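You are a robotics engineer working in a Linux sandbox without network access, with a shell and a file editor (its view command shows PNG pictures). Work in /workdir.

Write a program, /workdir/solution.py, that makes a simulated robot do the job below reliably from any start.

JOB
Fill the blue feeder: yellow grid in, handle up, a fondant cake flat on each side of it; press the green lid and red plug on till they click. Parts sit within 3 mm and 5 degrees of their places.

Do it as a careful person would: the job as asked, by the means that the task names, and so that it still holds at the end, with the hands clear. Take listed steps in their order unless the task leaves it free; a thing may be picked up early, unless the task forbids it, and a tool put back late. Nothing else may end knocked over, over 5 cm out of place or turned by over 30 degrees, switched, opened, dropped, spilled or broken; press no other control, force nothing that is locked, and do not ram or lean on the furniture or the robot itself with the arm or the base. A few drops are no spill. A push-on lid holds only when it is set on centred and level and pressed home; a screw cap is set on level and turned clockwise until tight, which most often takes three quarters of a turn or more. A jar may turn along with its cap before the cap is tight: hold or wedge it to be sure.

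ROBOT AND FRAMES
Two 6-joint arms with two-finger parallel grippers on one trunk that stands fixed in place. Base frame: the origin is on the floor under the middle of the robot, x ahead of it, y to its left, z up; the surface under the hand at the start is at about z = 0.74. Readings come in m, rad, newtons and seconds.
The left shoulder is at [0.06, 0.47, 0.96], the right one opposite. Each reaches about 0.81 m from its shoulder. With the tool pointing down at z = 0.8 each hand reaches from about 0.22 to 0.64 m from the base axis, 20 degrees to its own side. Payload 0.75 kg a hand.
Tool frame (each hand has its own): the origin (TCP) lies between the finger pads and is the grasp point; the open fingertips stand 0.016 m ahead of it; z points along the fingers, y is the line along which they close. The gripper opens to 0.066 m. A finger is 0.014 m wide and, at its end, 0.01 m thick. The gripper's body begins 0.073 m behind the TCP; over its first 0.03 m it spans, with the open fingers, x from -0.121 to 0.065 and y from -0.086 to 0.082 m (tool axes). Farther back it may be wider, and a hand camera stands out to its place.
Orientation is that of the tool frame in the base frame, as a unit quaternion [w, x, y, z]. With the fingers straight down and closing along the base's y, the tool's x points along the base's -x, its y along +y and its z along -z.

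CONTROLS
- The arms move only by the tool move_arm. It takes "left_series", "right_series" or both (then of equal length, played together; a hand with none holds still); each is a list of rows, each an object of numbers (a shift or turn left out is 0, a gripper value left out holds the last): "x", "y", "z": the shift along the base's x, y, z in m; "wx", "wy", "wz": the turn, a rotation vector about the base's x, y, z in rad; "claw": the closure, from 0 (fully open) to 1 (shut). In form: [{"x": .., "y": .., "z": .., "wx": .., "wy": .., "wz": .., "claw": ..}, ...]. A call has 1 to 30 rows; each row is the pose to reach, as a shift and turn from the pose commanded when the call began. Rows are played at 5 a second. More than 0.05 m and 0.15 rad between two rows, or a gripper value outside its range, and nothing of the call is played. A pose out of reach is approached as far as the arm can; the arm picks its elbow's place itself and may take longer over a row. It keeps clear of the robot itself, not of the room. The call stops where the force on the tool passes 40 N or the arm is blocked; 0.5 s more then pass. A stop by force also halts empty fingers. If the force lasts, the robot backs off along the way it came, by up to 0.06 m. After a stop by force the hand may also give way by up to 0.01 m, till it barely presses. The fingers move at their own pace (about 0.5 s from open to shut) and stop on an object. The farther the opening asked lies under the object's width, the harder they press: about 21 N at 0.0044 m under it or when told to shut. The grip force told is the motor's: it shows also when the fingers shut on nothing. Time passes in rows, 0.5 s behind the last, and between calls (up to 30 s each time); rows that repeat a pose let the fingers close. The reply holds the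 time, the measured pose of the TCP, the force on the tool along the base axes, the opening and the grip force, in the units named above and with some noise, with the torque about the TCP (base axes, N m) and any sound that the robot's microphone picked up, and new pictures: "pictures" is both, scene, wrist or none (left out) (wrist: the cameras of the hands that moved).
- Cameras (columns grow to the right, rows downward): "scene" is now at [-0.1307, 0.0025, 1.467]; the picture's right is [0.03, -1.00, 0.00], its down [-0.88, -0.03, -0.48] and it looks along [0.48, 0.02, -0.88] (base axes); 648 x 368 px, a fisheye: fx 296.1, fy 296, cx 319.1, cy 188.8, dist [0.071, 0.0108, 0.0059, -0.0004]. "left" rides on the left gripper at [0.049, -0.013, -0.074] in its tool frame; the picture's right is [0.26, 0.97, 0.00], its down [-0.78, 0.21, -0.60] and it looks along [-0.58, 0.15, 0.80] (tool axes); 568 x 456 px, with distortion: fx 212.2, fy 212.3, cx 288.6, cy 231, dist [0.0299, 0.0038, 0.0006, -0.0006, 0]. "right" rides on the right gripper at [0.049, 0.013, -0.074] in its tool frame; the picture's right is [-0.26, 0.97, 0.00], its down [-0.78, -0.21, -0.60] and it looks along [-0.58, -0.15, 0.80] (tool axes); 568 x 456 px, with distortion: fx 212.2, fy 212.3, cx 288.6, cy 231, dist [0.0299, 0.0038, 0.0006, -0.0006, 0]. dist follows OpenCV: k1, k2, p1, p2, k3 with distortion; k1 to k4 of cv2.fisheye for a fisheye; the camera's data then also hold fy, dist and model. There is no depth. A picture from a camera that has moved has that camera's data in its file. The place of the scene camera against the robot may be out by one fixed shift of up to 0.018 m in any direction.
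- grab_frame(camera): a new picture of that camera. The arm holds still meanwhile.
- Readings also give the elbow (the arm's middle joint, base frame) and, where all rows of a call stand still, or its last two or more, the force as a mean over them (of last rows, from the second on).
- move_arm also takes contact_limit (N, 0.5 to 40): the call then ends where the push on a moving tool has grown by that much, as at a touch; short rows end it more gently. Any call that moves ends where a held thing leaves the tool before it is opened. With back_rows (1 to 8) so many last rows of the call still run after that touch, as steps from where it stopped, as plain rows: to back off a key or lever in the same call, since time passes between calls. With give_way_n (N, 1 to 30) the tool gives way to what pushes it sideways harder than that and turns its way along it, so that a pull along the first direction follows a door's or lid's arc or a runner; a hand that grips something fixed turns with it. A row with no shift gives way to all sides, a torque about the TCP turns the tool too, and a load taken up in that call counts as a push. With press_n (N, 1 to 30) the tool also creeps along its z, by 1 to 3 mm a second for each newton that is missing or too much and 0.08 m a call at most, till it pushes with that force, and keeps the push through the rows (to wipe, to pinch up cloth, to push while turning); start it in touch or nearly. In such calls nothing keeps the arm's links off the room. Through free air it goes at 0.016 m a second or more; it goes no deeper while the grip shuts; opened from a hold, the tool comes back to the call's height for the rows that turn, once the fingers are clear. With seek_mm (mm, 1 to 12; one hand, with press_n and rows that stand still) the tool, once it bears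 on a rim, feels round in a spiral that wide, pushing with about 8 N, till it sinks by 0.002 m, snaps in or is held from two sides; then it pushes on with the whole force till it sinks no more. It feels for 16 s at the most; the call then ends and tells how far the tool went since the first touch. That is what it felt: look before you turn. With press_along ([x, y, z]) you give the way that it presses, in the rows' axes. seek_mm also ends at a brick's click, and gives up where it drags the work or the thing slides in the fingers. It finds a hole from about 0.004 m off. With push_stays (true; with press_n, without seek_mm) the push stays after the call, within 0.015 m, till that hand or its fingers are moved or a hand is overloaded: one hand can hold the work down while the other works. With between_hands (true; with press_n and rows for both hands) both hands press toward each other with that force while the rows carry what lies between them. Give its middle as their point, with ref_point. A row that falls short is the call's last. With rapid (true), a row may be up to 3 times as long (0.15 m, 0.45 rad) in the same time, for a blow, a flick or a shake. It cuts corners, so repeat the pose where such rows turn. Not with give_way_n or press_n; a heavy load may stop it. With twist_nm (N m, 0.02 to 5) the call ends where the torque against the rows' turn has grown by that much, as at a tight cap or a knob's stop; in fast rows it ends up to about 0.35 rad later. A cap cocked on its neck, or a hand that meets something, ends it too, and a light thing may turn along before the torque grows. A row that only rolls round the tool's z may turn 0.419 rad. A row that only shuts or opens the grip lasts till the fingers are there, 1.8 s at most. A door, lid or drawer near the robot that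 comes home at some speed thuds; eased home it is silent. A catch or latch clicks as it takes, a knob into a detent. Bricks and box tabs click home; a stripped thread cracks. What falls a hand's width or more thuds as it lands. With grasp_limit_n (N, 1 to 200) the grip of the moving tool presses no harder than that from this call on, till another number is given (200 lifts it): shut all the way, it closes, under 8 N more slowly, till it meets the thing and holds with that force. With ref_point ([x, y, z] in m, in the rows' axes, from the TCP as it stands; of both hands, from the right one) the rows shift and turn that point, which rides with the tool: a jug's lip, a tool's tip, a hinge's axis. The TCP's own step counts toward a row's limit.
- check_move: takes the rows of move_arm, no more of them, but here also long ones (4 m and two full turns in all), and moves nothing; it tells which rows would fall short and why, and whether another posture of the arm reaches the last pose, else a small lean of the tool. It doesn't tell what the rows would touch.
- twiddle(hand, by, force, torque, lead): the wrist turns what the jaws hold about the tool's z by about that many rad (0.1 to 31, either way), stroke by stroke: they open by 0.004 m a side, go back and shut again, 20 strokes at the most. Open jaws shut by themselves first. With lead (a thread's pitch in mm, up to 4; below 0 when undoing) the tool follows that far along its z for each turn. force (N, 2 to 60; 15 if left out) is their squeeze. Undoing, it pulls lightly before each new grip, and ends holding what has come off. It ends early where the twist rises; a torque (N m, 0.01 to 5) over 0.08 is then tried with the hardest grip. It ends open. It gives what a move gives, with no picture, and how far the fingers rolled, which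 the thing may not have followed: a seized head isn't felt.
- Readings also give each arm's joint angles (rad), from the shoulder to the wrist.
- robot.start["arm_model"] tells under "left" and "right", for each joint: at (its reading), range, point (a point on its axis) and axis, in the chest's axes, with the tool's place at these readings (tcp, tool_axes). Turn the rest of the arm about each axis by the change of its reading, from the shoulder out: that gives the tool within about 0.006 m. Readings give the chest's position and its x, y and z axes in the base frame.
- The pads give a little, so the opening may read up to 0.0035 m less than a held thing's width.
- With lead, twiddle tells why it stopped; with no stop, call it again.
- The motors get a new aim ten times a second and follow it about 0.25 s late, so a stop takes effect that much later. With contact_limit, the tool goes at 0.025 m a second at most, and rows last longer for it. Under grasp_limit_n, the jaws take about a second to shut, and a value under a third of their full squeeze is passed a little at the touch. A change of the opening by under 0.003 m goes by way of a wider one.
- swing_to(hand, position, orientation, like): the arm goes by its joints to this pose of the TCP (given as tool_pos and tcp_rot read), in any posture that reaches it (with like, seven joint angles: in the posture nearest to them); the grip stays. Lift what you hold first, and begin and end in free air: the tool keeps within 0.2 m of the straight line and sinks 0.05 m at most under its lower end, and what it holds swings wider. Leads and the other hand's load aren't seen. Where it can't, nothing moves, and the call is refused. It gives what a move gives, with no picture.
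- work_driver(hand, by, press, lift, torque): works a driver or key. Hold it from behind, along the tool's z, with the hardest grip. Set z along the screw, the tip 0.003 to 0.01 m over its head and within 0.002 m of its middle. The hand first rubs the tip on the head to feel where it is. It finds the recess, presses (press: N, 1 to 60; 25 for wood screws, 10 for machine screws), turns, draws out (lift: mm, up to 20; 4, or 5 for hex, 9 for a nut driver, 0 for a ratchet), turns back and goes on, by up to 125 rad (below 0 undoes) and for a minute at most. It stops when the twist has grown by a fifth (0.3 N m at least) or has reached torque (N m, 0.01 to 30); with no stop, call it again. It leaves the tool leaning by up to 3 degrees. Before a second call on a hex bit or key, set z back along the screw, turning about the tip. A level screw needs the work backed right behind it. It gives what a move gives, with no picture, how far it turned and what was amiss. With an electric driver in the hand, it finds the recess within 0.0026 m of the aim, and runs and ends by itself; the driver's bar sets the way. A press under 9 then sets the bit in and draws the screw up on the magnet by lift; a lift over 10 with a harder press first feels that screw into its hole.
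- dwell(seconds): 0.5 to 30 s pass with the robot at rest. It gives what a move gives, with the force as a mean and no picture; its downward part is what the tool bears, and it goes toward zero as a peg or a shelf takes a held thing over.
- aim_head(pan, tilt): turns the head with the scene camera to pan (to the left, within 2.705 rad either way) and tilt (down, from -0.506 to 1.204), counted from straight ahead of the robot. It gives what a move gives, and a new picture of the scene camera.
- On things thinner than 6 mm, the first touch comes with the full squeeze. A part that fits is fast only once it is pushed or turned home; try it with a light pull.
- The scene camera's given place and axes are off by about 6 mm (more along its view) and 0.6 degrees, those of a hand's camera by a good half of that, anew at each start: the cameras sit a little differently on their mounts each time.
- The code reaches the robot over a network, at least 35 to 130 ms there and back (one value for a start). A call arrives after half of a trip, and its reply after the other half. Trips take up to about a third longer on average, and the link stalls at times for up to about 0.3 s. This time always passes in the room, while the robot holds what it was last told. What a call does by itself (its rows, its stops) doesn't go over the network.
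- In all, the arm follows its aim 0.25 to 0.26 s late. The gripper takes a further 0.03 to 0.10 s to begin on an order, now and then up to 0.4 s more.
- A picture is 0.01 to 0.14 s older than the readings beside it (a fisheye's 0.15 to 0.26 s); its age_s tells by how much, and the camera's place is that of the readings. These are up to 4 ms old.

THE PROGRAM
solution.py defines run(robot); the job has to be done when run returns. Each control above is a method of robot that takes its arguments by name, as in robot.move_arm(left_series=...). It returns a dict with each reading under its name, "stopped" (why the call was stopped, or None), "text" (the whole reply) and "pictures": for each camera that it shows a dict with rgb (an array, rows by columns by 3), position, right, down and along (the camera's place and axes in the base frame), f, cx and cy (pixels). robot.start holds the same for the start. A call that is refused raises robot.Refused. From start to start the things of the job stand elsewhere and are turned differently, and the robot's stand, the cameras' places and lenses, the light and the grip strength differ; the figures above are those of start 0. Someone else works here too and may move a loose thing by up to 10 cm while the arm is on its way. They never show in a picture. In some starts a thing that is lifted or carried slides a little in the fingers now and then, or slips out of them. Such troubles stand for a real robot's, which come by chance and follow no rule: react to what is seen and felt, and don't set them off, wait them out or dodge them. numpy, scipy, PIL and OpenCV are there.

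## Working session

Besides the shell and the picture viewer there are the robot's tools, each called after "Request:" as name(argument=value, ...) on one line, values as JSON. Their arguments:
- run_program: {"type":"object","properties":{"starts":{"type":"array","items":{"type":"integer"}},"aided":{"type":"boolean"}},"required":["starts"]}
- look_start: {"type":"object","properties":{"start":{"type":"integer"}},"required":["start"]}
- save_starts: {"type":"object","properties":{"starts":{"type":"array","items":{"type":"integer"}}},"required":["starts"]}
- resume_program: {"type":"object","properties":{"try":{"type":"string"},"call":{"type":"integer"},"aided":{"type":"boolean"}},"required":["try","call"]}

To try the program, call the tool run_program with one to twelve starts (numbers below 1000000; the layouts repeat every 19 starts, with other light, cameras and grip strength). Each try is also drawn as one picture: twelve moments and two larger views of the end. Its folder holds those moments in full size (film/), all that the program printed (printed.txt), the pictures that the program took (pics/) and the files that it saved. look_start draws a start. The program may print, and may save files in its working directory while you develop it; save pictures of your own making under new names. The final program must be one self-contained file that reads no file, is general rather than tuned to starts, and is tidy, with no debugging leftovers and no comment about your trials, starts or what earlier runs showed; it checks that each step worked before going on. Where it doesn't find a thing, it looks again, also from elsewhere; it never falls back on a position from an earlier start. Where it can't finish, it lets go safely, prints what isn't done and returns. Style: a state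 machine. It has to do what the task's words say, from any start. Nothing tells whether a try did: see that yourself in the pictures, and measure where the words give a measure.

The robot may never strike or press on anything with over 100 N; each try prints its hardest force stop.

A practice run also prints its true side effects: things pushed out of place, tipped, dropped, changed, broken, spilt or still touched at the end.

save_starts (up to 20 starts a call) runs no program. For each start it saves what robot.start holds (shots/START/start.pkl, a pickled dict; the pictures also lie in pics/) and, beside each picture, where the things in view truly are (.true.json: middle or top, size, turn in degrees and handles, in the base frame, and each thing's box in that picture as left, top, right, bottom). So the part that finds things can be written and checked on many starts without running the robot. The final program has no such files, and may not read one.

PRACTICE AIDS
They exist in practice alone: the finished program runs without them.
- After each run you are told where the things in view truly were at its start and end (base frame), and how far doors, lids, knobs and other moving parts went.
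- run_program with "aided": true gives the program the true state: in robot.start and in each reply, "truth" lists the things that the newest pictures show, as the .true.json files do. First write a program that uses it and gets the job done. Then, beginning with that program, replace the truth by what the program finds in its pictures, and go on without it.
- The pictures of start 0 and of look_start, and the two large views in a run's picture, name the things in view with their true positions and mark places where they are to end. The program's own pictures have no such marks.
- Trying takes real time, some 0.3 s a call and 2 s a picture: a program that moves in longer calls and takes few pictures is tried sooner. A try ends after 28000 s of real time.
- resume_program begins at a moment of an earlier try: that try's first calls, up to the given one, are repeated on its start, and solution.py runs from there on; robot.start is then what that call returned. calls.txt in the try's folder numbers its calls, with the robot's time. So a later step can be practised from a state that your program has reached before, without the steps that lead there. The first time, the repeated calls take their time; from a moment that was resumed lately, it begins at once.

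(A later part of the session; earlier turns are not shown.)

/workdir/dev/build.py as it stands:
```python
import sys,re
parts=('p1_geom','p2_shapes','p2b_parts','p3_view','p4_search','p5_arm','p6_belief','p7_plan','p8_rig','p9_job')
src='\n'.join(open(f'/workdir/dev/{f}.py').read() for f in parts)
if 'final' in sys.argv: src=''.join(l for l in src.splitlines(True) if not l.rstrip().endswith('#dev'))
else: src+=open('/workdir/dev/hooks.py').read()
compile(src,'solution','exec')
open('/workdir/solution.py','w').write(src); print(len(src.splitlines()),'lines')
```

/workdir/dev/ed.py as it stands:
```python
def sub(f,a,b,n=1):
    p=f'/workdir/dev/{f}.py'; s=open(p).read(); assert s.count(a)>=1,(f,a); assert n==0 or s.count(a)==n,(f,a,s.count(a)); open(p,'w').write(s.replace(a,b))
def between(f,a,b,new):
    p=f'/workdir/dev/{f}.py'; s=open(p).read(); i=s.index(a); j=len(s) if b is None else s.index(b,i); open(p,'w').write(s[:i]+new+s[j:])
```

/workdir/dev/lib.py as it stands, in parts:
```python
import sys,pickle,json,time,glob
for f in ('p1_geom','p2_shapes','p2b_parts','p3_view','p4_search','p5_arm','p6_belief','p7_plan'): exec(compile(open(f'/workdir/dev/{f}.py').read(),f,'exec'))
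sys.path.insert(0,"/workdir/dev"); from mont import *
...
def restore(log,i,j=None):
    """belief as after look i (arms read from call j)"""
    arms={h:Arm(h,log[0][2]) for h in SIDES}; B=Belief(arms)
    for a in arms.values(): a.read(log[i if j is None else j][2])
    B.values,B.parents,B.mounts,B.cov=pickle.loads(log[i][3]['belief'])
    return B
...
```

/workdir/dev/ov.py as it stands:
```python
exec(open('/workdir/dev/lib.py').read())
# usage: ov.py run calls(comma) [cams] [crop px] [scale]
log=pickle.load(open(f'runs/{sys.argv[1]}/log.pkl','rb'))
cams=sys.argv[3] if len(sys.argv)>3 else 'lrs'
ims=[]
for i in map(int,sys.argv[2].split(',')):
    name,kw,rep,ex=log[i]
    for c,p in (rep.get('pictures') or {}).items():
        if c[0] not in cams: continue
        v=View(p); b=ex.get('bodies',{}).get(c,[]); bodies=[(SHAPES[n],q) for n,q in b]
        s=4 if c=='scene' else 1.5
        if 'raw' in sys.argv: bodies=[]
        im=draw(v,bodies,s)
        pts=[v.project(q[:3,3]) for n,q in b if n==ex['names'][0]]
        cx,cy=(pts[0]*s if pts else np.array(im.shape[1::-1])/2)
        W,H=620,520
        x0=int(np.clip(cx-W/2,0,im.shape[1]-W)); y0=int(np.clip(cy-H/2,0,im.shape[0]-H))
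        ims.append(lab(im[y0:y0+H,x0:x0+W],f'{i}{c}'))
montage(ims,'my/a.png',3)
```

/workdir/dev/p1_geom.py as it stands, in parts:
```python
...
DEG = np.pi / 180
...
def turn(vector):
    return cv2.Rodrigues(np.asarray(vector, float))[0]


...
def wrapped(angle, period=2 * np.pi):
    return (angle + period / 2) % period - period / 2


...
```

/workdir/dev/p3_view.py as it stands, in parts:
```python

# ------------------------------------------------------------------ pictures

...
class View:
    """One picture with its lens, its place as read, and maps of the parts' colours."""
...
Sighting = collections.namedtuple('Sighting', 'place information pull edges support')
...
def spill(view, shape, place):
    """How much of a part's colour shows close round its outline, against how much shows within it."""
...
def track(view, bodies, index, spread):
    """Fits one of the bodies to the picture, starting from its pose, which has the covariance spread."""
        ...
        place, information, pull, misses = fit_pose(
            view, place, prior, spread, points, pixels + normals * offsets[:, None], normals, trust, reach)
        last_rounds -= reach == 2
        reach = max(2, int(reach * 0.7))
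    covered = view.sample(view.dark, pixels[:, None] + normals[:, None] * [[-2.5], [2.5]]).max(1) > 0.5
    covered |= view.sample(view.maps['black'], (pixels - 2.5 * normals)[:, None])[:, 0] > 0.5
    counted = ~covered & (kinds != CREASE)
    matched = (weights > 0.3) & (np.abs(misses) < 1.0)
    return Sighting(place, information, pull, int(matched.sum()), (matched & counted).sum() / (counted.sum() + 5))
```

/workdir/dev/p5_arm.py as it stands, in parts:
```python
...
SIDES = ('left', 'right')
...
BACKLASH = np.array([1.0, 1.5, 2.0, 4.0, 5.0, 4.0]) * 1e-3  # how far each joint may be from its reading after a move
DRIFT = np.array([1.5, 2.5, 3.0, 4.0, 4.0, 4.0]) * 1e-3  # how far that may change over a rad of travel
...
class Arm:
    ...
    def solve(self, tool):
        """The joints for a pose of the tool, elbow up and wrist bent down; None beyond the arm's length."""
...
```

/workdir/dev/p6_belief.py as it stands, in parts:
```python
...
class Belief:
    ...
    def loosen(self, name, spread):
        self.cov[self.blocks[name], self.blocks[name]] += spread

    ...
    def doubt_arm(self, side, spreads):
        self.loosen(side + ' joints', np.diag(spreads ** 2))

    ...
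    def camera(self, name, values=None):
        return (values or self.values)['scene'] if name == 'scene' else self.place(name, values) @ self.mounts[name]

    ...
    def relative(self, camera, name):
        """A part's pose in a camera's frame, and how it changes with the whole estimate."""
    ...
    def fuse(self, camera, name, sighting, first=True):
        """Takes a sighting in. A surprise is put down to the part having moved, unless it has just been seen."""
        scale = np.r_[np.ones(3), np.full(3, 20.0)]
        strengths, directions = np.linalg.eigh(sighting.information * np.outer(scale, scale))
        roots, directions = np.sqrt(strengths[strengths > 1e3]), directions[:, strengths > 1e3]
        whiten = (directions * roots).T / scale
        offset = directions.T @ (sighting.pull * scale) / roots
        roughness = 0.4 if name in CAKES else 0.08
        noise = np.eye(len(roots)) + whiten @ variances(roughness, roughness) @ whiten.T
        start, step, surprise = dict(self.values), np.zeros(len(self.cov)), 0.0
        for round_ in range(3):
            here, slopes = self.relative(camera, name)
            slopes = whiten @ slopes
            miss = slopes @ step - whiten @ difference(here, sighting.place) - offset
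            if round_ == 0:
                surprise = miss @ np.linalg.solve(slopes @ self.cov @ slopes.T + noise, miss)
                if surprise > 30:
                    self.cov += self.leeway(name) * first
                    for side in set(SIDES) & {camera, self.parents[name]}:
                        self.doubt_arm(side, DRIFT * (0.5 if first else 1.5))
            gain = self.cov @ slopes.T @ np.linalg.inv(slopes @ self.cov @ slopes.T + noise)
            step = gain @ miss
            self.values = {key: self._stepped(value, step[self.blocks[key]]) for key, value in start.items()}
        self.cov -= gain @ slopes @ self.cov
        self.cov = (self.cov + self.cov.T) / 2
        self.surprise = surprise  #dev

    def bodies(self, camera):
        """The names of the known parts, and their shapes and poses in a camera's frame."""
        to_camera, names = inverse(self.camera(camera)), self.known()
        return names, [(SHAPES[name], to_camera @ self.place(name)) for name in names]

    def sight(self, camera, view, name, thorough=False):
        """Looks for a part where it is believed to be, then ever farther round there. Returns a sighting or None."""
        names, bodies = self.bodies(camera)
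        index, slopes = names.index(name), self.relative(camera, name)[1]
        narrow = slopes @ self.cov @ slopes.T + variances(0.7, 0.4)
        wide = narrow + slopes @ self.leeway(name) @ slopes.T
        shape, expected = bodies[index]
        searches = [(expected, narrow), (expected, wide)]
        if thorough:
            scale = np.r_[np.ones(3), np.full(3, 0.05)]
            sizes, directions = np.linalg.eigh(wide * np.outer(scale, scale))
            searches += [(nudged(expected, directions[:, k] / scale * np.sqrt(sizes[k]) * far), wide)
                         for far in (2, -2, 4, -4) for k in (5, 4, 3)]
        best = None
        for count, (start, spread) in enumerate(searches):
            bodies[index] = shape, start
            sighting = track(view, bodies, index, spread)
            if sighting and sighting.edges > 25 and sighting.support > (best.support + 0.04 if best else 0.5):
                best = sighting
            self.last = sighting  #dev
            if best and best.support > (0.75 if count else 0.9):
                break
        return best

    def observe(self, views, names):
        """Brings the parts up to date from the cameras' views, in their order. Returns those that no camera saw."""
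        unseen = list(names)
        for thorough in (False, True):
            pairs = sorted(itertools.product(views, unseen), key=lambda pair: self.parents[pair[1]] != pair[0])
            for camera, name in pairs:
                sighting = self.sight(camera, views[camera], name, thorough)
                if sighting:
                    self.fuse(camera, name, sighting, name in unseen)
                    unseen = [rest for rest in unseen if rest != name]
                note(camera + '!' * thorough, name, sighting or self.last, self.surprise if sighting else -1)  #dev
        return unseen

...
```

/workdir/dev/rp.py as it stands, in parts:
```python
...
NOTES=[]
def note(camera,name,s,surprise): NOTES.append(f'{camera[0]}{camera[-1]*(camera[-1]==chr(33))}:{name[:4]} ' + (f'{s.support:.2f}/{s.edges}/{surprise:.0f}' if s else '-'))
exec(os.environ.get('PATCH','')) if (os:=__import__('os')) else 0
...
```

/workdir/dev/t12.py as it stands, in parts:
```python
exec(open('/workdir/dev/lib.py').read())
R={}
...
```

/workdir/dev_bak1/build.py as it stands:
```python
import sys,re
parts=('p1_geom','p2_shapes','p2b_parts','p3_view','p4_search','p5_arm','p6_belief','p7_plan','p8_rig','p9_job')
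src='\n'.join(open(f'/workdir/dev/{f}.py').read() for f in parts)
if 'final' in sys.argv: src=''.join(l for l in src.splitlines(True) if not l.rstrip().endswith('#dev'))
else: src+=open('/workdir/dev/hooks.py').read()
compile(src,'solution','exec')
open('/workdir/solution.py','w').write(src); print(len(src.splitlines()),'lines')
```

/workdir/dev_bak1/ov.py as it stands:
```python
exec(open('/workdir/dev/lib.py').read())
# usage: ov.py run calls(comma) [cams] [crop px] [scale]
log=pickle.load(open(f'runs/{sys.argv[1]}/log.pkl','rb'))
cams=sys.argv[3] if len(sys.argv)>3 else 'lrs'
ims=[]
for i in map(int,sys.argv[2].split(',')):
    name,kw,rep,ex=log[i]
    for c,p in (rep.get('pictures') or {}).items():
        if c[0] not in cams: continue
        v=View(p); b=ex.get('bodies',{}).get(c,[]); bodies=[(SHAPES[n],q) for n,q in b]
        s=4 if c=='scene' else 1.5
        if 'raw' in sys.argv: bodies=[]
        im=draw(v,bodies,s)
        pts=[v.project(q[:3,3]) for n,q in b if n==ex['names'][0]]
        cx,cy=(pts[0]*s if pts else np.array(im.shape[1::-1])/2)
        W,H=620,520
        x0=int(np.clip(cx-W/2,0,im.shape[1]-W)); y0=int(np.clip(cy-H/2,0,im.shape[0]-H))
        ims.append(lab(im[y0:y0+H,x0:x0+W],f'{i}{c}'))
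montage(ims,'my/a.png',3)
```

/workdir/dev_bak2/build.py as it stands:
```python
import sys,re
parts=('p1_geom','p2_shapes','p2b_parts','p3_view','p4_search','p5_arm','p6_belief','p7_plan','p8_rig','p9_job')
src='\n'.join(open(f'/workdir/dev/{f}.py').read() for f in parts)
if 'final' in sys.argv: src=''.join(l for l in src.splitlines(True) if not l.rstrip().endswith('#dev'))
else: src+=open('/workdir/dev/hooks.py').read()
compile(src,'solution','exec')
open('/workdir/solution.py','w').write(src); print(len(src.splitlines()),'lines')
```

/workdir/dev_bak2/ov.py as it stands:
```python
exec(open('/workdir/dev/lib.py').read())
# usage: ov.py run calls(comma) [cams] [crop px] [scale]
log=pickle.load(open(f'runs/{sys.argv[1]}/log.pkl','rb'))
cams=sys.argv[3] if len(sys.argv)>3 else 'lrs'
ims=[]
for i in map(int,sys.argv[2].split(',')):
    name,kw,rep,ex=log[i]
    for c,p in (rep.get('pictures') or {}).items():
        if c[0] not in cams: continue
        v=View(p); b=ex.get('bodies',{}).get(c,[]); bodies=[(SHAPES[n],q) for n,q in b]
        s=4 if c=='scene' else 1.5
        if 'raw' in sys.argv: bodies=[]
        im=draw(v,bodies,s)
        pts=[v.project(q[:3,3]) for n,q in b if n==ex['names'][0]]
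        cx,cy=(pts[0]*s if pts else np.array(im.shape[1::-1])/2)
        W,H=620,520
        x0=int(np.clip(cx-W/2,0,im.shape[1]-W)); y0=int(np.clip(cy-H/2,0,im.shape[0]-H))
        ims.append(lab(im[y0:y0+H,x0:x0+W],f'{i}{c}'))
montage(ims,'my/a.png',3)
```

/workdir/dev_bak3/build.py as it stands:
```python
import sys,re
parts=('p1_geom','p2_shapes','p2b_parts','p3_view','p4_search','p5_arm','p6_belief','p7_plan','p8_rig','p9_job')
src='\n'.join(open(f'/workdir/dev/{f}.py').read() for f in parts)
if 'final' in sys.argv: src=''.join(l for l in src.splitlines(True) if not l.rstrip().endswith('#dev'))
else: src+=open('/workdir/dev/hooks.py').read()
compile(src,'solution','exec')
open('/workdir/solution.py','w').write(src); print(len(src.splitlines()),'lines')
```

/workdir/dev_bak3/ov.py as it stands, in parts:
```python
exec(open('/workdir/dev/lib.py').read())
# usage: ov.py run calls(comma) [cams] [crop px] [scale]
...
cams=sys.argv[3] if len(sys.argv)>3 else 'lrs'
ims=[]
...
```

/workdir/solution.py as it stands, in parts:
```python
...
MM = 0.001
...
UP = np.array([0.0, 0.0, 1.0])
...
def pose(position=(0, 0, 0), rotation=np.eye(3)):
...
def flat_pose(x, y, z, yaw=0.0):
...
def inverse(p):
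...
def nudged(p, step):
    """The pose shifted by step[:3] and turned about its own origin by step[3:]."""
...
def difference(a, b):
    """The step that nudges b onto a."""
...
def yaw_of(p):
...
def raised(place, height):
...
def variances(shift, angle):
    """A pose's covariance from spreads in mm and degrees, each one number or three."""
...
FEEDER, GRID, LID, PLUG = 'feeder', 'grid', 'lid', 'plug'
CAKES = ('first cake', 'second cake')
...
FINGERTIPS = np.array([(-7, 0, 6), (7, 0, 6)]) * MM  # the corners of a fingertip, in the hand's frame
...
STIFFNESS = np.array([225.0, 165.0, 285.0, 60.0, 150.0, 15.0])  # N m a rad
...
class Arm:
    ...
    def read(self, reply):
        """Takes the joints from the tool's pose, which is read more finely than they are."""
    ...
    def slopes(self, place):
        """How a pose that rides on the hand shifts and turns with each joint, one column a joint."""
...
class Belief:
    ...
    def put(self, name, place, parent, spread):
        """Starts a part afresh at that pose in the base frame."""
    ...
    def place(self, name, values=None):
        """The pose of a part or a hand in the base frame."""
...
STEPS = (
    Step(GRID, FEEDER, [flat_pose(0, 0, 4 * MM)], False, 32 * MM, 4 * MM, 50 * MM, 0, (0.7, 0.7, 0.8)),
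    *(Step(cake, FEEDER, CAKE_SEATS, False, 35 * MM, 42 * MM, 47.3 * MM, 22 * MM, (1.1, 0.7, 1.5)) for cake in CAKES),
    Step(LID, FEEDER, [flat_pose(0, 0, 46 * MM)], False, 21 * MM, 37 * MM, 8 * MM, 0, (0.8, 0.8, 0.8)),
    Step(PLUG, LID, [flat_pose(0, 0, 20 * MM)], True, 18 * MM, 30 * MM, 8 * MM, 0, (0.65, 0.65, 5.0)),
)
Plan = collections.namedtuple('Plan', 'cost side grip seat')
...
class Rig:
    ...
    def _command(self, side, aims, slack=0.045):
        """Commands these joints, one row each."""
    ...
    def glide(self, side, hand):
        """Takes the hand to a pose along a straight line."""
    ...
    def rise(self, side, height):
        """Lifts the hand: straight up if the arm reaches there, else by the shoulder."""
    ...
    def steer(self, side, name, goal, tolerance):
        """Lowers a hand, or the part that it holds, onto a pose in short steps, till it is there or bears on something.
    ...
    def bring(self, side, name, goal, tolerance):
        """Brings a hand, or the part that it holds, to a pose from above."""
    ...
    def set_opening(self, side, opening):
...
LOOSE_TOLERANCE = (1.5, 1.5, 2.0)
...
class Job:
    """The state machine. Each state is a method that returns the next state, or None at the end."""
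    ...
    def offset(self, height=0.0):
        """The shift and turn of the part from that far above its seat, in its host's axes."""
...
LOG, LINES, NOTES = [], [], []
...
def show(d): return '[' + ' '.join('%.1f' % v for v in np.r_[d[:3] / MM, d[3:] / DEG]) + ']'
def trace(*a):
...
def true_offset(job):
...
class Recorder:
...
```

```bash
cd /workdir && sed -n '/== grasp second/,$p' runs/018_start27/trace.txt | cut -c1-220 | head -50; grep -n "TEXT" runs/009*20*/trace.txt | head; ls runs/018_start27
```

```text
 99 == grasp second cake
100    width 0.0413
102    see l:seco 0.77/92/0
102    in hand [0.9 -0.1 0.1 0.3 0.3 -0.1]
102 == carry second cake
104    see r:feed 0.87/280/1  s:feed 0.88/167/3  l:feed 0.82/48/2
107    see l:seco 0.69/83/32  r:seco 0.44/94/-1  r:feed 0.95/261/2  s:seco 0.84/69/0  s:feed 0.90/130/2  l:feed 0.80/58/1
107    offset [2.1 0.4 66.0 -0.2 -0.6 0.5] in hand [2.5 -0.1 3.5 0.2 -0.6 -0.1] TRUE 1.2 0.5 z831 yaw1 feeder [515, 53, 767]
107 == align second cake
112    steer 1.4/12 0.5/12 0.9/4 1.3/0 0.6/2 0.6/-2 [0.9 -0.1 -1.7 -0.2 -0.6 0.4]
113    see l:seco 0.61/77/0  r:seco 0.77/121/3  r:feed 0.95/246/2  s:seco 0.84/55/1  s:feed 0.87/118/2  l:feed 0.77/58/3
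113    offset [-0.8 -0.5 52.4 -0.6 -0.0 0.3] in hand [2.4 -0.1 3.3 0.3 -0.5 -0.2] TRUE -0.8 -0.6 z818 yaw0 feeder [515, 53, 767]
113 == lower_cake second cake
117    TEXT stopped in row 1 (left hand): the held thing left the tool; the commanded pose is now the measured one
117 TROUBLE stopped in row 1 (left hand): the held thing left the tool; the commanded pose is now the measured one
117 == recover second cake
119 == choose second cake
120    searched left missing ['second cake']
120    searched right missing []
120 plan second cake left 30.8 tilt 35
120 == approach second cake
123    see l:seco 0.71/55/48
123 == reach second cake
125    see l:seco 0.90/69/4
130    steer 0.3/19 0.9/19 1.3/19 1.3/18 1.4/18 1.4/18 [1.6 -1.4 18.2 -0.6 -0.3 -0.0]
131    see l:seco 0.87/65/1
131    grip error [1.3 -1.3 18.6 -0.7 -0.3 -0.3]
134    see l:seco 0.84/65/1
139    steer 0.5/19 0.9/18 0.7/19 0.9/19 1.0/18 1.2/18 [1.6 -0.9 18.3 -1.7 -0.5 0.2]
140    see l:seco 0.89/67/3
140    grip error [0.8 -0.6 18.2 -1.9 -0.2 0.4]
143    see l:seco 0.86/62/1
148    steer 1.8/18 0.8/19 0.9/18 1.7/18 2.0/18 2.0/18 [2.7 -1.3 17.9 -2.1 -1.0 -0.2]
149    see l:seco 0.92/69/9
149    grip error [1.4 -0.7 17.3 -2.2 -0.5 0.0]
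152    see l:seco 0.92/70/5
158    steer 1.7/18 1.8/18 2.1/18 2.3/18 2.2/18 2.2/18 [3.3 -0.1 18.1 -2.8 1.3 -0.0]
159    see l:seco 0.91/69/10
159    grip error [2.7 0.7 18.2 -3.1 1.7 0.3]
160 TROUBLE the fingers won't come to the second cake
160 == recover second cake
161 == choose second cake
161 plan second cake left 28.7 tilt 30
161 == approach second cake
163    see l:seco 0.78/44/2
163 == reach second cake
165    see l:seco 0.92/62/3
171    steer 1.7/17 0.5/17 1.5/16 1.7/15 1.7/15 1.7/15 1.9/15 [2.3 -1.7 14.8 -1.4 -0.9 -0.2]
172    see l:seco 0.92/65/30
172    grip error [-1.5 1.7 15.4 -1.5 -1.0 1.7]
118:113    TEXT stopped in row 10 (right hand): the held thing left the tool; the commanded pose is now the measured one
147:135    TEXT heard: snap
170:157    TEXT stopped in row 8 (left hand): the force on the tool passed its limit at 40 N (the readings are from after the stop); the commanded pose is now the measured one
176:161    TEXT stopped in row 7 (left hand): the force on the tool passed its limit at 40 N (the readings are from after the stop); the commanded pose is now the measured one
182:166    TEXT stopped in row 5 (left hand): the force on the tool passed its limit at 40 N (the readings are from after the stop); the commanded pose is now the measured one
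188:171    TEXT stopped in row 3 (left hand): the force on the tool passed its limit at 40 N (the readings are from after the stop); the commanded pose is now the measured one
215:211    TEXT stopped in row 7 (left hand): the force on the tool passed its limit at 40 N (the readings are from after the stop); the commanded pose is now the measured one
221:216    TEXT stopped in row 5 (left hand): the force on the tool passed its limit at 40 N (the readings are from after the stop); the commanded pose is now the measured one
227:221    TEXT stopped in row 4 (left hand): the force on the tool passed its limit at 40 N (the readings are from after the stop); the commanded pose is now the measured one
calls.txt
film
film.png
log.pkl
pics
printed.txt
solution.py
trace.txt
```

```bash
cd /workdir && cp -r dev dev_bak4 && cat > dev/x4.py <<'EOF'

def run(robot):
    old = pickle.load(open('/workdir/runs/018_start27/log.pkl', 'rb'))
    now = robot.start
    rec = Recorder(robot); rec.start = old[0][2]
    try:
        job = Job(rec); rig, B = job.rig, job.belief
        B.values, B.parents, B.mounts, B.cov = pickle.loads(old[113][3]['belief'])
        for a in rig.arms.values(): a.read(now)
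        cake, side = CAKES[1], 'left'
        job.step = STEPS[2]
        inh = inverse(B.place(FEEDER)) @ old[113][3]['places'][cake]
        seat = flat_pose(0, np.sign(inh[1, 3]) * 31.5 * MM, 6.7 * MM, np.round(yaw_of(inh) / np.pi) * np.pi)
        grip = inverse(B.values[cake])
        job.plan = Plan(0, side, grip, seat)
        B.put(cake, B.place(FEEDER) @ seat, FEEDER, variances((3, 3, 1), (1, 1, 3)))
        job.eyes = ['right', 'scene', 'left']
        def look(tag):
            rig.look(job.eyes, FEEDER, cake)
            T = LOG[-1][2]['truth']
            trace(tag, show(job.offset()), true_offset(job), [(t['centre'], t.get('tilt')) for t in T if 'cake' in t['name']], LOG[-1][2]['left_contact_force'], 'hand', show(difference(inverse(B.place(FEEDER)) @ B.place(side), seat @ touch)))
        rot = grip[:3, :3]
        low = FINGERTIPS[np.argmin((FINGERTIPS @ rot.T)[:, 2])]
        touch = pose(UP * 38 * MM - rot @ low, rot)
        look('start')
        rig.set_opening(side, 0.012)
        for force, shift in ((3, (4, 0)), (3, (0, 4)), (7, (-4, 0)), (7, (0, -4))):
            rig.glide(side, raised(B.place(cake) @ touch, 0.022)); look('hover')
            rig.bring(side, side, raised(B.place(cake) @ touch, 0.003), LOOSE_TOLERANCE); look('near')
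            arm = rig.arms[side]
            resting = arm.joints + arm.play
            bend = -(force + 3) * arm.slopes(B.place(side))[2] / STIFFNESS
            rig._command(side, [resting + bend * s for s in (.33, .66, 1, 1)], slack=np.inf); look('pressed')
            goal = nudged(B.place(side), np.r_[B.place(FEEDER)[:3, :3] @ np.r_[shift, 0] * MM, 0, 0, 0])
            rig.steer(side, side, raised(goal, 0.01), (0.7, 0.7, 2)); look('dragged %s %s' % (force, shift))
            rig.rise(side, 0.025); look('lifted')
    except Exception:
        trace(traceback.format_exc())
    finally:
        open('trace.txt', 'w').write('\n'.join(LINES) + '\n'); pickle.dump(LOG, open('log.pkl', 'wb'))
EOF
python3 dev/build.py && cat dev/x4.py >> solution.py; sed -n 115,122p runs/018_start27/calls.txt | cut -c1-200
```

```text
1675 lines
115 203.3 s move_arm
116 204.1 s move_arm
117 204.8 s move_arm
118 206.4 s move_arm
119 207.8 s move_arm
120 208.5 s move_arm
121 213.3 s move_arm
122 215.5 s move_arm
```

Request:
resume_program(try="018_start27", call=119, aided=true)

```text
start 27: the program ran to its end; ended at 324 s after 107 calls; force stops 0; side effects: none; picture: runs/019_start27/film.png
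truly, at the start (base frame, m): fondant feeder middle [0.515, 0.052, 0.767], turned -95.0 degrees; bee grid middle [0.49, 0.234, 0.762], turned -89.0 degrees; fondant cake middle [0.624, 0.274, 0.759], turned 81.0 degrees; fondant cake middle [0.536, 0.387, 0.759], turned -176.0 degrees; feeder lid middle [0.501, -0.106, 0.754], turned -88.0 degrees; vent plug middle [0.611, -0.113, 0.751], turned 104.0 degrees; kitchen scale middle [0.49, -0.335, 0.749], turned -90.0 degrees; kitchen scale tare button middle [0.414, -0.39, 0.759], slid to -0.0 (shut 0.0, open 0.002)
truly, at the end (base frame, m): fondant feeder middle [0.515, 0.053, 0.767], turned -94.0 degrees; bee grid middle [0.515, 0.054, 0.766], turned 86.0 degrees; fondant cake middle [0.542, 0.053, 0.766], turned 86.0 degrees; fondant cake middle [0.483, 0.054, 0.766], turned 86.0 degrees; feeder lid middle [0.501, -0.106, 0.754], turned -88.0 degrees; vent plug middle [0.611, -0.113, 0.751], turned 104.0 degrees; marker pen middle [0.68, 0.13, 0.749], turned -82.0 degrees; silicone spatula middle [0.71, 0.36, 0.746], turned -86.0 degrees; top wax paper sheet middle [0.764, -0.193, 0.741]; middle wax paper sheet middle [0.763, -0.195, 0.741]; bottom wax paper sheet middle [0.762, -0.197, 0.74]; kitchen scale middle [0.49, -0.335, 0.749], turned -90.0 degrees; opened carton front flap middle [0.938, 0.117, 0.985], turned to -0.0 degrees (shut 0.0, open 150.0)
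truly, parts that move: kitchen scale tare button slides from 0 (shut) to 2 (open) mm: -0 at the start, -0 to -0 on the way, -0 at the end; opened carton front flap turns from 0 (shut) to 150 (open) degrees: -0 at the start, -0 to -0 on the way, -0 at the end; opened carton left flap turns from 0 (shut) to 150 (open) degrees: -0 at the start, -0 to -0 on the way, -0 at the end
```

```bash
cd /workdir && cut -c1-330 runs/019_start27/trace.txt
```

```text
  0 mount left True
  0 mount right True
  1    see r:feed 0.89/274/3  r:seco 0.91/51/1  s:feed 0.84/142/2  s:seco 0.84/31/0  l:feed 0.83/138/10  l:seco 0.75/60/3
  1 start [-0.2 -0.2 0.7 -0.2 -0.2 -0.1] TRUE -0.8 0.4 z766 yaw0 feeder [515, 53, 767] [([0.546, 0.05, 0.766], 0), ([0.484, 0.054, 0.766], 0)] [4.0, -2.7, -4.6] hand [1.1 0.8 49.3 -0.2 -0.2 -0.1]
  4    see r:feed 0.88/269/1  r:seco 0.90/51/1  s:feed 0.87/144/2  s:seco 0.86/32/0  l:feed 0.86/127/1  l:seco 0.75/59/2
  4 hover [-0.4 -0.2 0.8 -0.2 -0.4 -0.0] TRUE -0.8 0.4 z766 yaw0 feeder [515, 53, 767] [([0.546, 0.05, 0.766], 0), ([0.484, 0.054, 0.766], 0)] [-0.2, 0.4, 3.7] hand [-0.1 -1.5 30.5 -0.9 0.1 0.1]
 10    steer 1.1/27 0.4/22 0.8/17 1.3/13 0.8/6 0.6/5 0.5/-1 [-0.5 0.7 -1.0 -0.9 -0.6 -0.1]
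 11    see r:feed 0.91/262/1  r:seco 0.85/32/1  s:feed 0.89/137/2  s:seco 0.79/22/-1  l:feed 0.92/129/4  l:seco 0.81/51/2
 11 near [-0.5 -0.1 0.9 -0.3 -0.2 0.0] TRUE -0.8 0.4 z766 yaw0 feeder [515, 53, 767] [([0.546, 0.05, 0.766], 0), ([0.484, 0.054, 0.766], 0)] [-10.5, 6.7, 3.4] hand [-0.2 0.2 2.8 -1.1 0.5 0.0]
 13    see r:feed 0.91/259/0  r:seco 0.83/29/1  s:feed 0.89/134/1  s:seco 0.77/21/-1  l:feed 0.92/115/2  l:seco 0.84/44/1
 13 pressed [-0.6 0.0 0.9 -0.3 -0.1 0.0] TRUE -0.8 0.4 z766 yaw0 feeder [515, 53, 767] [([0.546, 0.05, 0.766], 0), ([0.484, 0.054, 0.766], 0)] [-4.1, 2.7, 9.4] hand [0.2 0.1 -1.7 -1.1 0.4 0.3]
 38    steer 5.7/-10 4.6/-10 4.7/-10 4.0/-10 3.0/-10 3.0/-10 3.0/-10 1.5/-10 1.6/-10 1.6/-10 1.9/-10 1.8/-10 2.4/-10 2.8/-10 2.8/-10 2.7/-10 2.8/-10 2.9/-10 2.6/-10 2.4/-10 2.6/-10 2.5/-10 2.5/-10 1.4/-10 1.4/-10 0.5/-10 [-0.0 0.4 -9.7 0.8 0.5 -0.3]
 39    see r:feed 0.96/268/4  r:seco 0.81/41/23  s:feed 0.86/133/1  s:seco 0.77/22/-1  l:feed 0.95/121/1  l:seco 0.85/45/4
 39 dragged 3 (4, 0) [-0.2 0.1 1.1 -0.2 -0.1 0.1] TRUE 3.2 -0.4 z766 yaw0 feeder [515, 53, 767] [([0.547, 0.054, 0.766], 0), ([0.484, 0.054, 0.766], 0)] [4.0, -1.6, 3.4] hand [3.8 0.7 -1.6 -0.5 0.0 -0.1]
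 41    see r:feed 0.95/280/2  r:seco 0.87/63/29  s:feed 0.83/136/1  s:seco 0.83/26/1  l:feed 0.84/135/1  l:seco 0.86/59/70
 41 lifted [0.3 0.3 1.3 -0.2 -0.4 0.3] TRUE 4.2 0.7 z766 yaw0 feeder [515, 53, 767] [([0.546, 0.055, 0.766], 0), ([0.484, 0.054, 0.766], 0)] [2.4, -1.8, -5.6] hand [-1.5 1.4 22.5 -0.6 0.5 -0.6]
 43    see r:feed 0.96/279/1  r:seco 0.88/62/23  s:feed 0.83/133/1  s:seco 0.84/27/1  l:feed 0.78/140/11  l:seco 0.88/56/50
 43 hover [0.7 0.4 1.4 -0.3 -0.6 0.5] TRUE 4.2 0.7 z766 yaw0 feeder [515, 53, 767] [([0.546, 0.055, 0.766], 0), ([0.484, 0.054, 0.766], 0)] [-11.3, 7.5, -1.3] hand [2.4 0.6 20.3 -0.1 -0.5 0.6]
 49    steer 1.5/16 0.7/12 0.5/10 1.1/6 1.2/5 0.4/3 0.3/-1 [0.3 -0.4 -0.6 -0.9 -0.1 0.2]
 50    see r:feed 0.97/274/1  r:seco 0.82/32/3  s:feed 0.86/134/1  s:seco 0.79/25/-1  l:feed 0.93/135/12  l:seco 0.87/44/9
 50 near [0.9 0.5 1.5 -0.4 -0.7 0.5] TRUE 4.2 0.7 z766 yaw0 feeder [515, 53, 767] [([0.546, 0.055, 0.766], 0), ([0.484, 0.054, 0.766], 0)] [0.5, -0.4, 3.7] hand [2.3 1.9 3.3 0.0 -0.1 0.6]
 52    see r:feed 0.97/272/0  r:seco 0.81/29/2  s:feed 0.86/133/1  s:seco 0.78/23/-1  l:feed 0.90/127/2  l:seco 0.74/45/8
 52 pressed [1.0 0.6 1.5 -0.5 -0.8 0.6] TRUE 4.2 0.7 z766 yaw0 feeder [515, 53, 767] [([0.546, 0.055, 0.766], 0), ([0.484, 0.054, 0.766], 0)] [-1.3, 0.3, 8.9] hand [3.7 2.8 -1.8 0.4 -0.4 0.7]
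 62    steer 5.7/-10 2.2/-10 2.2/-10 2.2/-10 2.4/-10 2.1/-10 1.7/-10 1.4/-10 1.2/-10 1.1/-10 0.8/-10 [-0.1 -0.5 -9.6 -1.1 2.0 0.1]
 63    see r:feed 0.96/274/0  r:seco 0.81/41/51  s:feed 0.88/124/6  s:seco 0.77/23/-1  l:feed 0.93/138/4  l:seco 0.84/27/12
 63 dragged 3 (0, 4) [1.7 4.2 0.3 -1.4 -0.2 0.2] TRUE 3.8 5.7 z766 yaw0 feeder [515, 53, 767] [([0.541, 0.055, 0.766], 0), ([0.484, 0.054, 0.766], 0)] [0.8, 0.1, 5.1] hand [2.9 6.8 -1.6 2.2 0.6 0.8]
 65    see r:feed 0.94/285/4  r:seco 0.89/60/5  s:feed 0.89/137/1  s:seco 0.87/34/0  l:feed 0.88/142/1  l:seco 0.62/38/9
 65 lifted [3.2 5.2 0.8 -1.4 -0.2 0.0] TRUE 3.7 6.7 z766 yaw0 feeder [515, 53, 767] [([0.54, 0.055, 0.766], 0), ([0.484, 0.054, 0.766], 0)] [7.5, -6.0, -5.4] hand [-1.3 6.1 28.3 1.8 0.8 0.5]
 67    see r:feed 0.94/286/0  r:seco 0.87/62/2  s:feed 0.92/133/1  s:seco 0.83/28/0  l:feed 0.88/165/1  l:seco 0.51/24/-1
 67 hover [3.4 5.3 0.9 -1.3 -0.2 -0.0] TRUE 3.7 6.7 z766 yaw0 feeder [515, 53, 767] [([0.54, 0.055, 0.766], 0), ([0.484, 0.054, 0.766], 0)] [18.2, -11.4, -3.5] hand [6.7 5.2 21.2 -1.1 -0.3 0.5]
 71    steer 1.8/13 0.8/8 0.7/4 0.6/1 [0.3 0.8 0.7 0.0 -0.3 0.3]
 72    see r:feed 0.95/278/0  r:seco 0.81/44/1  s:feed 0.91/131/1  s:seco 0.81/26/0  l:feed 0.92/139/1  l:seco 0.80/28/4
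 72 near [3.5 5.6 0.9 -1.3 -0.1 -0.0] TRUE 3.7 6.7 z766 yaw0 feeder [515, 53, 767] [([0.54, 0.055, 0.766], 0), ([0.484, 0.054, 0.766], 0)] [-2.6, 1.8, 3.9] hand [4.2 6.1 3.7 -1.6 -0.2 0.4]
 74    see r:feed 0.96/273/1  r:seco 0.81/39/1  s:feed 0.89/130/1  s:seco 0.78/24/-1  l:feed 0.94/143/1  l:seco 0.84/28/3
 74 pressed [3.6 5.8 1.0 -1.2 -0.1 -0.0] TRUE 3.7 6.7 z766 yaw0 feeder [515, 53, 767] [([0.54, 0.055, 0.766], 0), ([0.484, 0.054, 0.766], 0)] [-6.7, 4.0, 18.7] hand [5.1 7.4 -2.0 -1.0 -0.2 0.5]
 81    steer 5.7/-10 5.0/-10 5.0/-10 3.4/-10 3.1/-10 2.6/-10 1.8/-10 0.7/-10 [0.1 -0.5 -10.1 -3.3 1.0 0.1]
 82    see r:feed 0.95/266/0  r:seco 0.80/27/11  s:feed 0.89/134/1  s:seco 0.72/21/-1  l:feed 0.93/131/2  l:seco 0.81/27/8
 82 dragged 7 (-4, 0) [3.3 5.9 1.0 -1.3 0.1 -0.1] TRUE -0.3 6.4 z766 yaw0 feeder [515, 53, 767] [([0.54, 0.051, 0.766], 0), ([0.484, 0.054, 0.766], 0)] [10.2, -4.1, 9.2] hand [0.6 7.1 -1.9 -0.3 3.3 0.7]
 84    see r:feed 0.95/279/0  r:seco 0.89/43/12  s:feed 0.94/134/1  s:seco 0.81/24/-1  l:feed 0.83/134/1  l:seco 0.78/39/61
 84 lifted [3.0 5.9 0.9 -1.3 0.0 -0.1] TRUE -0.4 8.4 z766 yaw-1 feeder [515, 53, 767] [([0.538, 0.051, 0.766], 0), ([0.483, 0.054, 0.766], 0)] [10.5, -7.2, -3.9] hand [-0.6 11.5 22.8 0.3 2.5 0.1]
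 86    see r:feed 0.93/279/0  r:seco 0.90/49/10  s:feed 0.93/141/1  s:seco 0.81/28/3  l:feed 0.83/158/10  l:seco 0.82/46/49
 86 hover [2.6 6.0 0.8 -1.1 -0.1 -0.1] TRUE -0.4 8.4 z766 yaw-1 feeder [515, 53, 767] [([0.538, 0.051, 0.766], 0), ([0.483, 0.054, 0.766], 0)] [-2.7, 1.6, 1.5] hand [7.7 4.2 23.3 -1.5 0.1 0.3]
 92    steer 0.8/10 1.0/4 1.4/-1 2.0/2 0.9/-2 [-1.1 0.6 -2.5 0.4 0.5 -0.0]
 93    see r:feed 0.94/270/1  r:seco 0.85/30/3  s:feed 0.93/137/1  s:seco 0.77/23/-1  l:feed 0.92/139/10  l:seco 0.85/40/51
 93 near [2.4 6.1 0.8 -1.1 -0.2 -0.0] TRUE -0.4 8.4 z766 yaw-1 feeder [515, 53, 767] [([0.538, 0.051, 0.766], 0), ([0.483, 0.054, 0.766], 0)] [-12.5, 8.3, 1.6] hand [3.0 8.2 0.5 -0.8 -0.4 -0.1]
 95    see r:feed 0.94/266/1  r:seco 0.83/26/6  s:feed 0.93/139/1  s:seco 0.75/21/-1  l:feed 0.89/137/10  l:seco 0.84/39/42
 95 pressed [2.2 6.2 0.8 -1.0 -0.2 0.0] TRUE -0.4 8.4 z766 yaw-1 feeder [515, 53, 767] [([0.538, 0.051, 0.766], 0), ([0.483, 0.054, 0.766], 0)] [9.8, -4.4, 16.0] hand [3.6 8.7 -2.3 -0.7 -0.1 0.2]
104    steer 5.7/-10 5.1/-10 3.4/-10 3.1/-10 3.0/-10 3.1/-10 2.8/-10 2.1/-10 1.3/-10 1.0/-10 [-0.6 -0.3 -9.5 1.8 -1.9 0.1]
105    see r:feed 0.94/270/0  r:seco 0.84/29/22  s:feed 0.90/133/0  s:seco 0.76/19/-1  l:feed 0.94/131/9  l:seco 0.81/27/12
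105 dragged 7 (0, -4) [1.9 6.1 0.9 -1.1 -0.2 0.1] TRUE -0.1 4.4 z766 yaw1 feeder [515, 53, 767] [([0.542, 0.051, 0.766], 0), ([0.483, 0.054, 0.766], 0)] [6.7, -6.0, 13.8] hand [0.9 7.4 -1.8 -2.2 -1.8 0.2]
107    see r:feed 0.96/286/1  r:seco 0.89/49/8  s:feed 0.95/145/1  s:seco 0.82/28/0  l:feed 0.83/145/2  l:seco 0.59/43/19
107 lifted [1.8 6.0 0.9 -0.9 -0.2 0.0] TRUE 1.9 4.6 z766 yaw0 feeder [515, 53, 767] [([0.542, 0.053, 0.766], 0), ([0.483, 0.054, 0.766], 0)] [2.9, -2.4, -6.8] hand [7.8 2.2 19.2 -2.1 -2.6 0.5]
```

```bash
cd /workdir && cat > /tmp/e1.py <<'EOF'
exec(open('/workdir/dev/ed.py').read())
sub('p3_view', """    return Sighting(place, information, pull, int(matched.sum()), (matched & counted).sum() / (counted.sum() + 5))
""", """    support = (matched & counted).sum() / (counted.sum() + 5)
    if shape.colour != 'cream' and support > 0.5:
        support -= min(spill(view, shape, place), 0.3)
    return Sighting(place, information, pull, int(matched.sum()), support)
""")
between('p6_belief', "        start, step, surprise = dict(self.values)", "            gain = self.cov", """        start, step = dict(self.values), np.zeros(len(self.cov))

        def surprise():
            return miss @ np.linalg.solve(slopes @ self.cov @ slopes.T + noise, miss)

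        for round_ in range(3):
            here, slopes = self.relative(camera, name)
            slopes = whiten @ slopes
            miss = slopes @ step - whiten @ difference(here, sighting.place) - offset
            self.surprise = self.surprise if round_ else surprise()  #dev
            if round_ == 0 and surprise() > 30:
                leeway = self.leeway(name) * first
                self.cov += leeway
                self.cov += leeway * np.clip(surprise() / 2 - 3, 0, 30)
                for side in set(SIDES) & {camera, self.parents[name]}:
                    self.doubt_arm(side, DRIFT * (0.5 if first else 1.5))
""")
sub('p6_belief', "        self.surprise = surprise  #dev\n", "")
between('p6_belief', "        best = None\n        for count", "    def observe", """        best, to_beat = None, 0.5
        for count, (start, spread) in enumerate(searches):
            bodies[index] = shape, start
            sighting, handicap = track(view, bodies, index, spread), (0, 0.04, 0.12)[min(count, 2)]
            if sighting and sighting.edges > 25 and sighting.support - handicap > to_beat:
                best, to_beat = sighting, sighting.support - handicap
            self.last = sighting  #dev
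            if best and best.support > (0.75 if count else 0.9):
                break
        return best

""")
EOF
python3 /tmp/e1.py && cat > dev/t13.py <<'EOF'
exec(open('/workdir/dev/lib.py').read())
NOTES=[]
def note(camera,name,s,surprise): NOTES.append(f'{camera[0]}{camera[-1]*(camera[-1]==chr(33))}:{name[:4]} ' + (f'{s.support:.2f}/{s.edges}/{surprise:.0f}' if s else '-'))
log=pickle.load(open('runs/019_start27/log.pkl','rb')); whites={c:View(p).white for c,p in log[0][2]['pictures'].items()}
cake=CAKES[1]; E={}
for i in (1,4,41,43,65,67,84,86,107):
  for tag,spread in (('old',variances((1.5,1.5,1),(1,1,2))),('new',variances((2.5,2.5,.3),(.3,.3,2))),('wide',variances((4,4,.3),(.3,.3,3)))):
    B=restore(log,i); rep=log[i][2]
    inh=B.values[cake]; seat=flat_pose(0,np.sign(inh[1,3])*.0315,.0067,np.round(yaw_of(inh)/np.pi)*np.pi)
    B.put(cake,B.place(FEEDER)@seat,FEEDER,spread); B.loosen(FEEDER,variances((3,3,0),(0,0,2)))
    for s in SIDES: B.doubt_arm(s,BACKLASH)
    B.observe({c:View(rep['pictures'][c],whites[c]) for c in ('right','scene','left')},[FEEDER,cake])
    T=rep['truth']; h=[t for t in T if t['name']=='fondant feeder'][0]; mine=yaw_of(B.place(FEEDER)); yaw=mine+wrapped(h['yaw']*DEG-mine,np.pi)
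    tr=min((turn(-UP*yaw)@(np.array(p['centre'])-h['centre'])-seat[:3,3] for p in T if 'cake' in p['name']),key=lambda o:np.hypot(*o[:2]))
    d=difference(B.values[cake],seat); E.setdefault(tag,[]).append((d[:2]-tr[:2])*1e3)
    print(i,tag,show(d),tr[:2]*1e3,'  '.join(NOTES)); NOTES.clear()
for k,e in E.items(): print(k,np.sqrt((np.array(e)**2).mean(0)))
EOF
python3 dev/t13.py; grep -n -B3 -A12 "0.62/38/57" runs/018_start34/trace.txt | cut -c1-200
```

```text
16- 21    see r:grid 0.96/271/0
17- 21    in hand [1.1 0.1 -1.1 -0.2 -1.2 0.2]
18- 21 == carry grid
19: 22    see r:feed 0.62/38/57  s:feed 0.52/150/16
20- 24    see r:grid 0.97/267/0  r:feed -  s:grid 0.83/116/2  s:feed 0.71/103/1
21- 24    offset [-0.6 1.5 85.1 -0.4 -0.9 -0.1] in hand [1.1 0.1 -1.2 -0.2 -1.3 0.2] TRUE -0.7 -40.6 z851 yaw-1 feeder [343, -76, 767]
22- 24 == align grid
23- 34    steer 2.3/28 1.6/27 0.6/22 2.0/19 1.4/15 1.5/13 0.1/8 0.6/4 1.2/-0 1.9/-1 0.9/0 [-0.3 0.4 0.3 1.1 -1.1 0.4]
24- 35    see r:grid 0.97/271/0  r:feed -  s:grid 0.62/92/1  s:feed 0.77/90/2
25- 35    offset [0.2 1.2 56.8 -0.9 -1.2 0.2] in hand [1.1 0.1 -1.2 -0.2 -1.3 0.2] TRUE 0.5 -41.4 z823 yaw0 feeder [343, -76, 767]
26- 44    steer 1.7/-0 1.3/-0 1.8/0 3.1/-1 2.9/0 1.9/1 1.5/-0 1.5/0 1.0/0 1.0/0 [-0.6 -0.3 0.3 0.9 -1.0 0.2]
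27- 45    see r:grid 0.97/273/0  r:feed -  s:grid 0.62/94/1  s:feed 0.77/91/1
28- 45    offset [-0.5 0.8 57.1 -0.8 -1.1 -0.0] in hand [1.1 0.1 -1.2 -0.2 -1.3 0.2] TRUE -0.3 -42.6 z824 yaw0 feeder [343, -76, 767]
29- 45 == lower grid
30- 56    steer 1.3/17 0.2/13 0.9/10 2.3/10 4.2/10 3.1/10 2.8/10 1.7/9 0.7/9 9.8/8 1.9/9 2.1/9 [0.6 1.4 8.7 1.9 -0.8 -0.0]
31- 57    see r:grid 0.97/272/15  r:feed 0.52/36/0  s:grid 0.80/94/1  s:feed 0.54/62/2Traceback (most recent call last):
  File "/workdir/dev/t13.py", line 12, in <module>
    B.observe({c:View(rep['pictures'][c],whites[c]) for c in ('right','scene','left')},[FEEDER,cake])
                                         ~~~~~~^^^
KeyError: 'right'
```

```bash
cd /workdir && sed -i "s/whites={c:View(p).white for c,p in log\[0\]\[2\]\['pictures'\].items()}/old=pickle.load(open('runs\/018_start27\/log.pkl','rb')); log[0]=old[0]; whites={c:View(p).white for c,p in log[0][2]['pictures'].items()}/" dev/t13.py && python3 dev/t13.py
cat > dev/t14.py <<'EOF'
exec(open('/workdir/dev/lib.py').read())
NOTES=[]
def note(camera,name,s,surprise): NOTES.append(f'{camera[0]}{camera[-1]*(camera[-1]==chr(33))}:{name[:4]} ' + (f'{s.support:.2f}/{s.edges}/{surprise:.0f}' if s else '-'))
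log=pickle.load(open('runs/018_start34/log.pkl','rb')); whites={c:View(p).white for c,p in log[0][2]['pictures'].items()}
B=restore(log,21,22); rep=log[22][2]; print(B.place(FEEDER)[:3,3]*1e3)
print(B.observe({c:View(rep['pictures'][c],whites[c]) for c in ('right','scene')},[FEEDER]),NOTES,B.place(FEEDER)[:3,3]*1e3,[t['centre'] for t in rep['truth'] if 'feeder' in t['name']])
EOF
python3 dev/t14.py
```

```text
1 old [-0.1 -0.2 0.7 -0.2 -0.2 0.0] [-0.83  0.37] r:feed 0.88/274/0  r:seco 0.91/53/1  s:feed 0.85/144/2  s:seco 0.84/30/0  l:feed 0.82/136/0  l:seco 0.75/60/3
1 new [-0.2 -0.3 0.3 -0.0 -0.0 -0.1] [-0.83  0.37] r:feed 0.88/274/0  r:seco 0.87/55/1  s:feed 0.90/141/2  s:seco 0.84/29/0  l:feed 0.83/137/0  l:seco 0.75/60/5
1 wide [-0.2 -0.3 0.3 -0.0 -0.0 -0.1] [-0.83  0.37] r:feed 0.88/274/0  r:seco 0.91/56/1  s:feed 0.91/140/2  s:seco 0.85/30/0  l:feed 0.82/136/0  l:seco 0.75/60/6
4 old [-0.4 -0.1 0.8 -0.2 -0.3 0.1] [-0.83  0.37] r:feed 0.88/271/0  r:seco 0.90/52/1  s:feed 0.88/145/2  s:seco 0.86/33/0  l:feed 0.91/132/1  l:seco 0.75/60/3
4 new [-0.6 -0.2 0.3 -0.0 -0.1 -0.1] [-0.83  0.37] r:feed 0.88/271/0  r:seco 0.91/56/1  s:feed 0.88/145/2  s:seco 0.86/32/0  l:feed 0.86/127/1  l:seco 0.74/60/6
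4 wide [-0.6 -0.3 0.3 -0.0 -0.1 -0.1] [-0.83  0.37] r:feed 0.88/271/0  r:seco 0.91/57/1  s:feed 0.91/138/2  s:seco 0.86/33/1  l:feed 0.88/129/1  l:seco 0.74/60/7
41 old [1.4 1.9 2.3 -0.3 -1.2 0.6] [4.16 0.72] r:feed 0.95/280/0  r:seco 0.89/61/6  s:feed 0.90/133/1  s:seco 0.84/28/0  l:feed 0.81/119/7  l:seco 0.81/60/19
41 new [3.4 -0.0 0.3 -0.1 -0.6 0.8] [4.16 0.72] r:feed 0.95/280/0  r:seco 0.88/64/4  s:feed 0.89/132/1  s:seco 0.84/28/0  l:feed 0.81/118/7  l:seco 0.81/58/48
41 wide [3.5 -0.2 0.2 -0.0 -0.6 0.8] [4.16 0.72] r:feed 0.95/280/0  r:seco 0.88/64/2  s:feed 0.90/131/1  s:seco 0.83/28/0  l:feed 0.83/121/7  l:seco 0.81/57/49
43 old [3.3 1.3 1.7 -0.5 -1.2 0.8] [4.16 0.72] r:feed 0.96/278/0  r:seco 0.88/63/6  s:feed 0.89/132/1  s:seco 0.84/28/0  l:feed 0.84/144/9  l:seco 0.88/55/18
43 new [2.5 1.1 0.5 -0.0 -0.3 0.2] [4.16 0.72] r:feed 0.96/278/0  r:seco 0.88/62/4  s:feed 0.89/131/1  s:seco 0.84/28/0  l:feed 0.84/144/9  l:seco 0.86/52/15
43 wide [2.7 1.1 0.5 -0.1 -0.3 0.3] [4.16 0.72] r:feed 0.96/278/0  r:seco 0.90/63/2  s:feed 0.89/130/1  s:seco 0.81/26/0  l:feed 0.85/145/9  l:seco 0.88/53/21
65 old [3.4 5.8 0.6 -0.8 -0.1 -0.1] [3.74 6.7 ] r:feed 0.94/286/0  r:seco 0.89/62/17  s:feed 0.90/137/1  s:seco 0.87/37/1  l:feed 0.86/140/0  l:seco 0.61/38/10
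65 new [3.4 6.2 0.3 -0.1 0.0 -0.2] [3.74 6.7 ] r:feed 0.94/286/0  r:seco 0.87/62/7  s:feed 0.90/136/1  s:seco 0.87/37/1  l:feed 0.87/141/1  l:seco 0.64/40/9
65 wide [3.6 6.3 0.3 -0.0 -0.0 -0.2] [3.74 6.7 ] r:feed 0.94/286/0  r:seco 0.89/62/3  s:feed 0.90/136/1  s:seco 0.87/37/1  l:feed 0.87/142/0  l:seco 0.64/40/7
67 old [4.2 3.7 0.0 -0.3 -0.3 -0.3] [3.74 6.7 ] r:feed 0.94/286/0  r:seco 0.87/62/17  s:feed 0.92/134/1  s:seco 0.84/30/1  l:feed 0.88/165/1  l:seco 0.51/26/-1
67 new [4.4 4.2 0.0 -0.0 -0.1 -0.4] [3.74 6.7 ] r:feed 0.94/286/0  r:seco 0.87/62/7  s:feed 0.92/133/1  s:seco 0.84/29/1  l:feed 0.88/165/1  l:seco 0.54/26/-1
67 wide [4.7 4.5 0.0 -0.0 -0.1 -0.2] [3.74 6.7 ] r:feed 0.94/286/0  r:seco 0.87/62/3  s:feed 0.92/133/1  s:seco 0.84/29/1  l:feed 0.88/165/1  l:seco 0.50/25/-1
84 old [-0.4 7.0 0.6 -1.1 0.1 -0.6] [-0.39  8.42] r:feed 0.95/278/0  r:seco 0.89/44/9  s:feed 0.92/139/1  s:seco 0.79/24/-1  l:feed 0.82/134/8  l:seco 0.77/38/20
84 new [-0.4 7.6 0.3 -0.1 0.0 -0.5] [-0.39  8.42] r:feed 0.95/278/0  r:seco 0.89/45/5  s:feed 0.92/139/1  s:seco 0.79/24/-1  l:feed 0.83/135/8  l:seco 0.74/37/12
84 wide [-0.4 7.8 0.3 -0.0 0.1 -0.5] [-0.39  8.42] r:feed 0.95/278/0  r:seco 0.89/45/2  s:feed 0.92/139/1  s:seco 0.79/24/-1  l:feed 0.83/136/8  l:seco 0.81/35/9
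86 old [-0.8 7.0 0.6 -0.9 -0.2 -0.1] [-0.39  8.42] r:feed 0.93/279/0  r:seco 0.90/48/9  s:feed 0.90/147/1  s:seco 0.85/28/1  l:feed 0.83/157/7  l:seco 0.72/48/19
86 new [-0.9 7.7 0.3 -0.1 -0.1 -0.2] [-0.39  8.42] r:feed 0.93/279/0  r:seco 0.90/49/5  s:feed 0.90/147/1  s:seco 0.84/28/1  l:feed 0.83/157/7  l:seco 0.79/46/12
86 wide [-0.9 7.8 0.3 -0.0 -0.0 -0.2] [-0.39  8.42] r:feed 0.93/279/0  r:seco 0.90/49/2  s:feed 0.90/148/1  s:seco 0.84/28/0  l:feed 0.84/158/7  l:seco 0.76/45/9
107 old [1.4 3.9 0.6 -0.5 0.1 -0.3] [1.88 4.57] r:feed 0.95/285/0  r:seco 0.87/51/6  s:feed 0.95/145/1  s:seco 0.85/29/0  l:feed 0.85/147/1  l:seco 0.59/36/7
107 new [1.8 4.2 0.3 -0.1 0.1 -0.4] [1.88 4.57] r:feed 0.95/285/0  r:seco 0.87/55/3  s:feed 0.95/143/1  s:seco 0.82/28/1  l:feed 0.85/147/1  l:seco 0.57/35/8
107 wide [1.2 4.4 0.4 -0.0 -0.1 -0.3] [1.88 4.57] r:feed 0.95/285/0  r:seco 0.87/52/1  s:feed 0.95/143/1  s:seco 0.84/27/1  l:feed 0.85/148/1  l:seco 0.59/45/11
old [1.03 1.35]
new [0.71 1.01]
wide [0.71 0.93]
[375.24 -95.64 740.  ]
[] ['r:feed 0.62/38/57', 's:feed 0.29/151/-1'] [375.99 -81.19 740.  ] [[0.343, -0.076, 0.767], [0.364, -0.249, 0.754]]
```

```bash
cd /workdir && python3 dev/ov.py 018_start34 22 rs
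```

```text
(no output)
```

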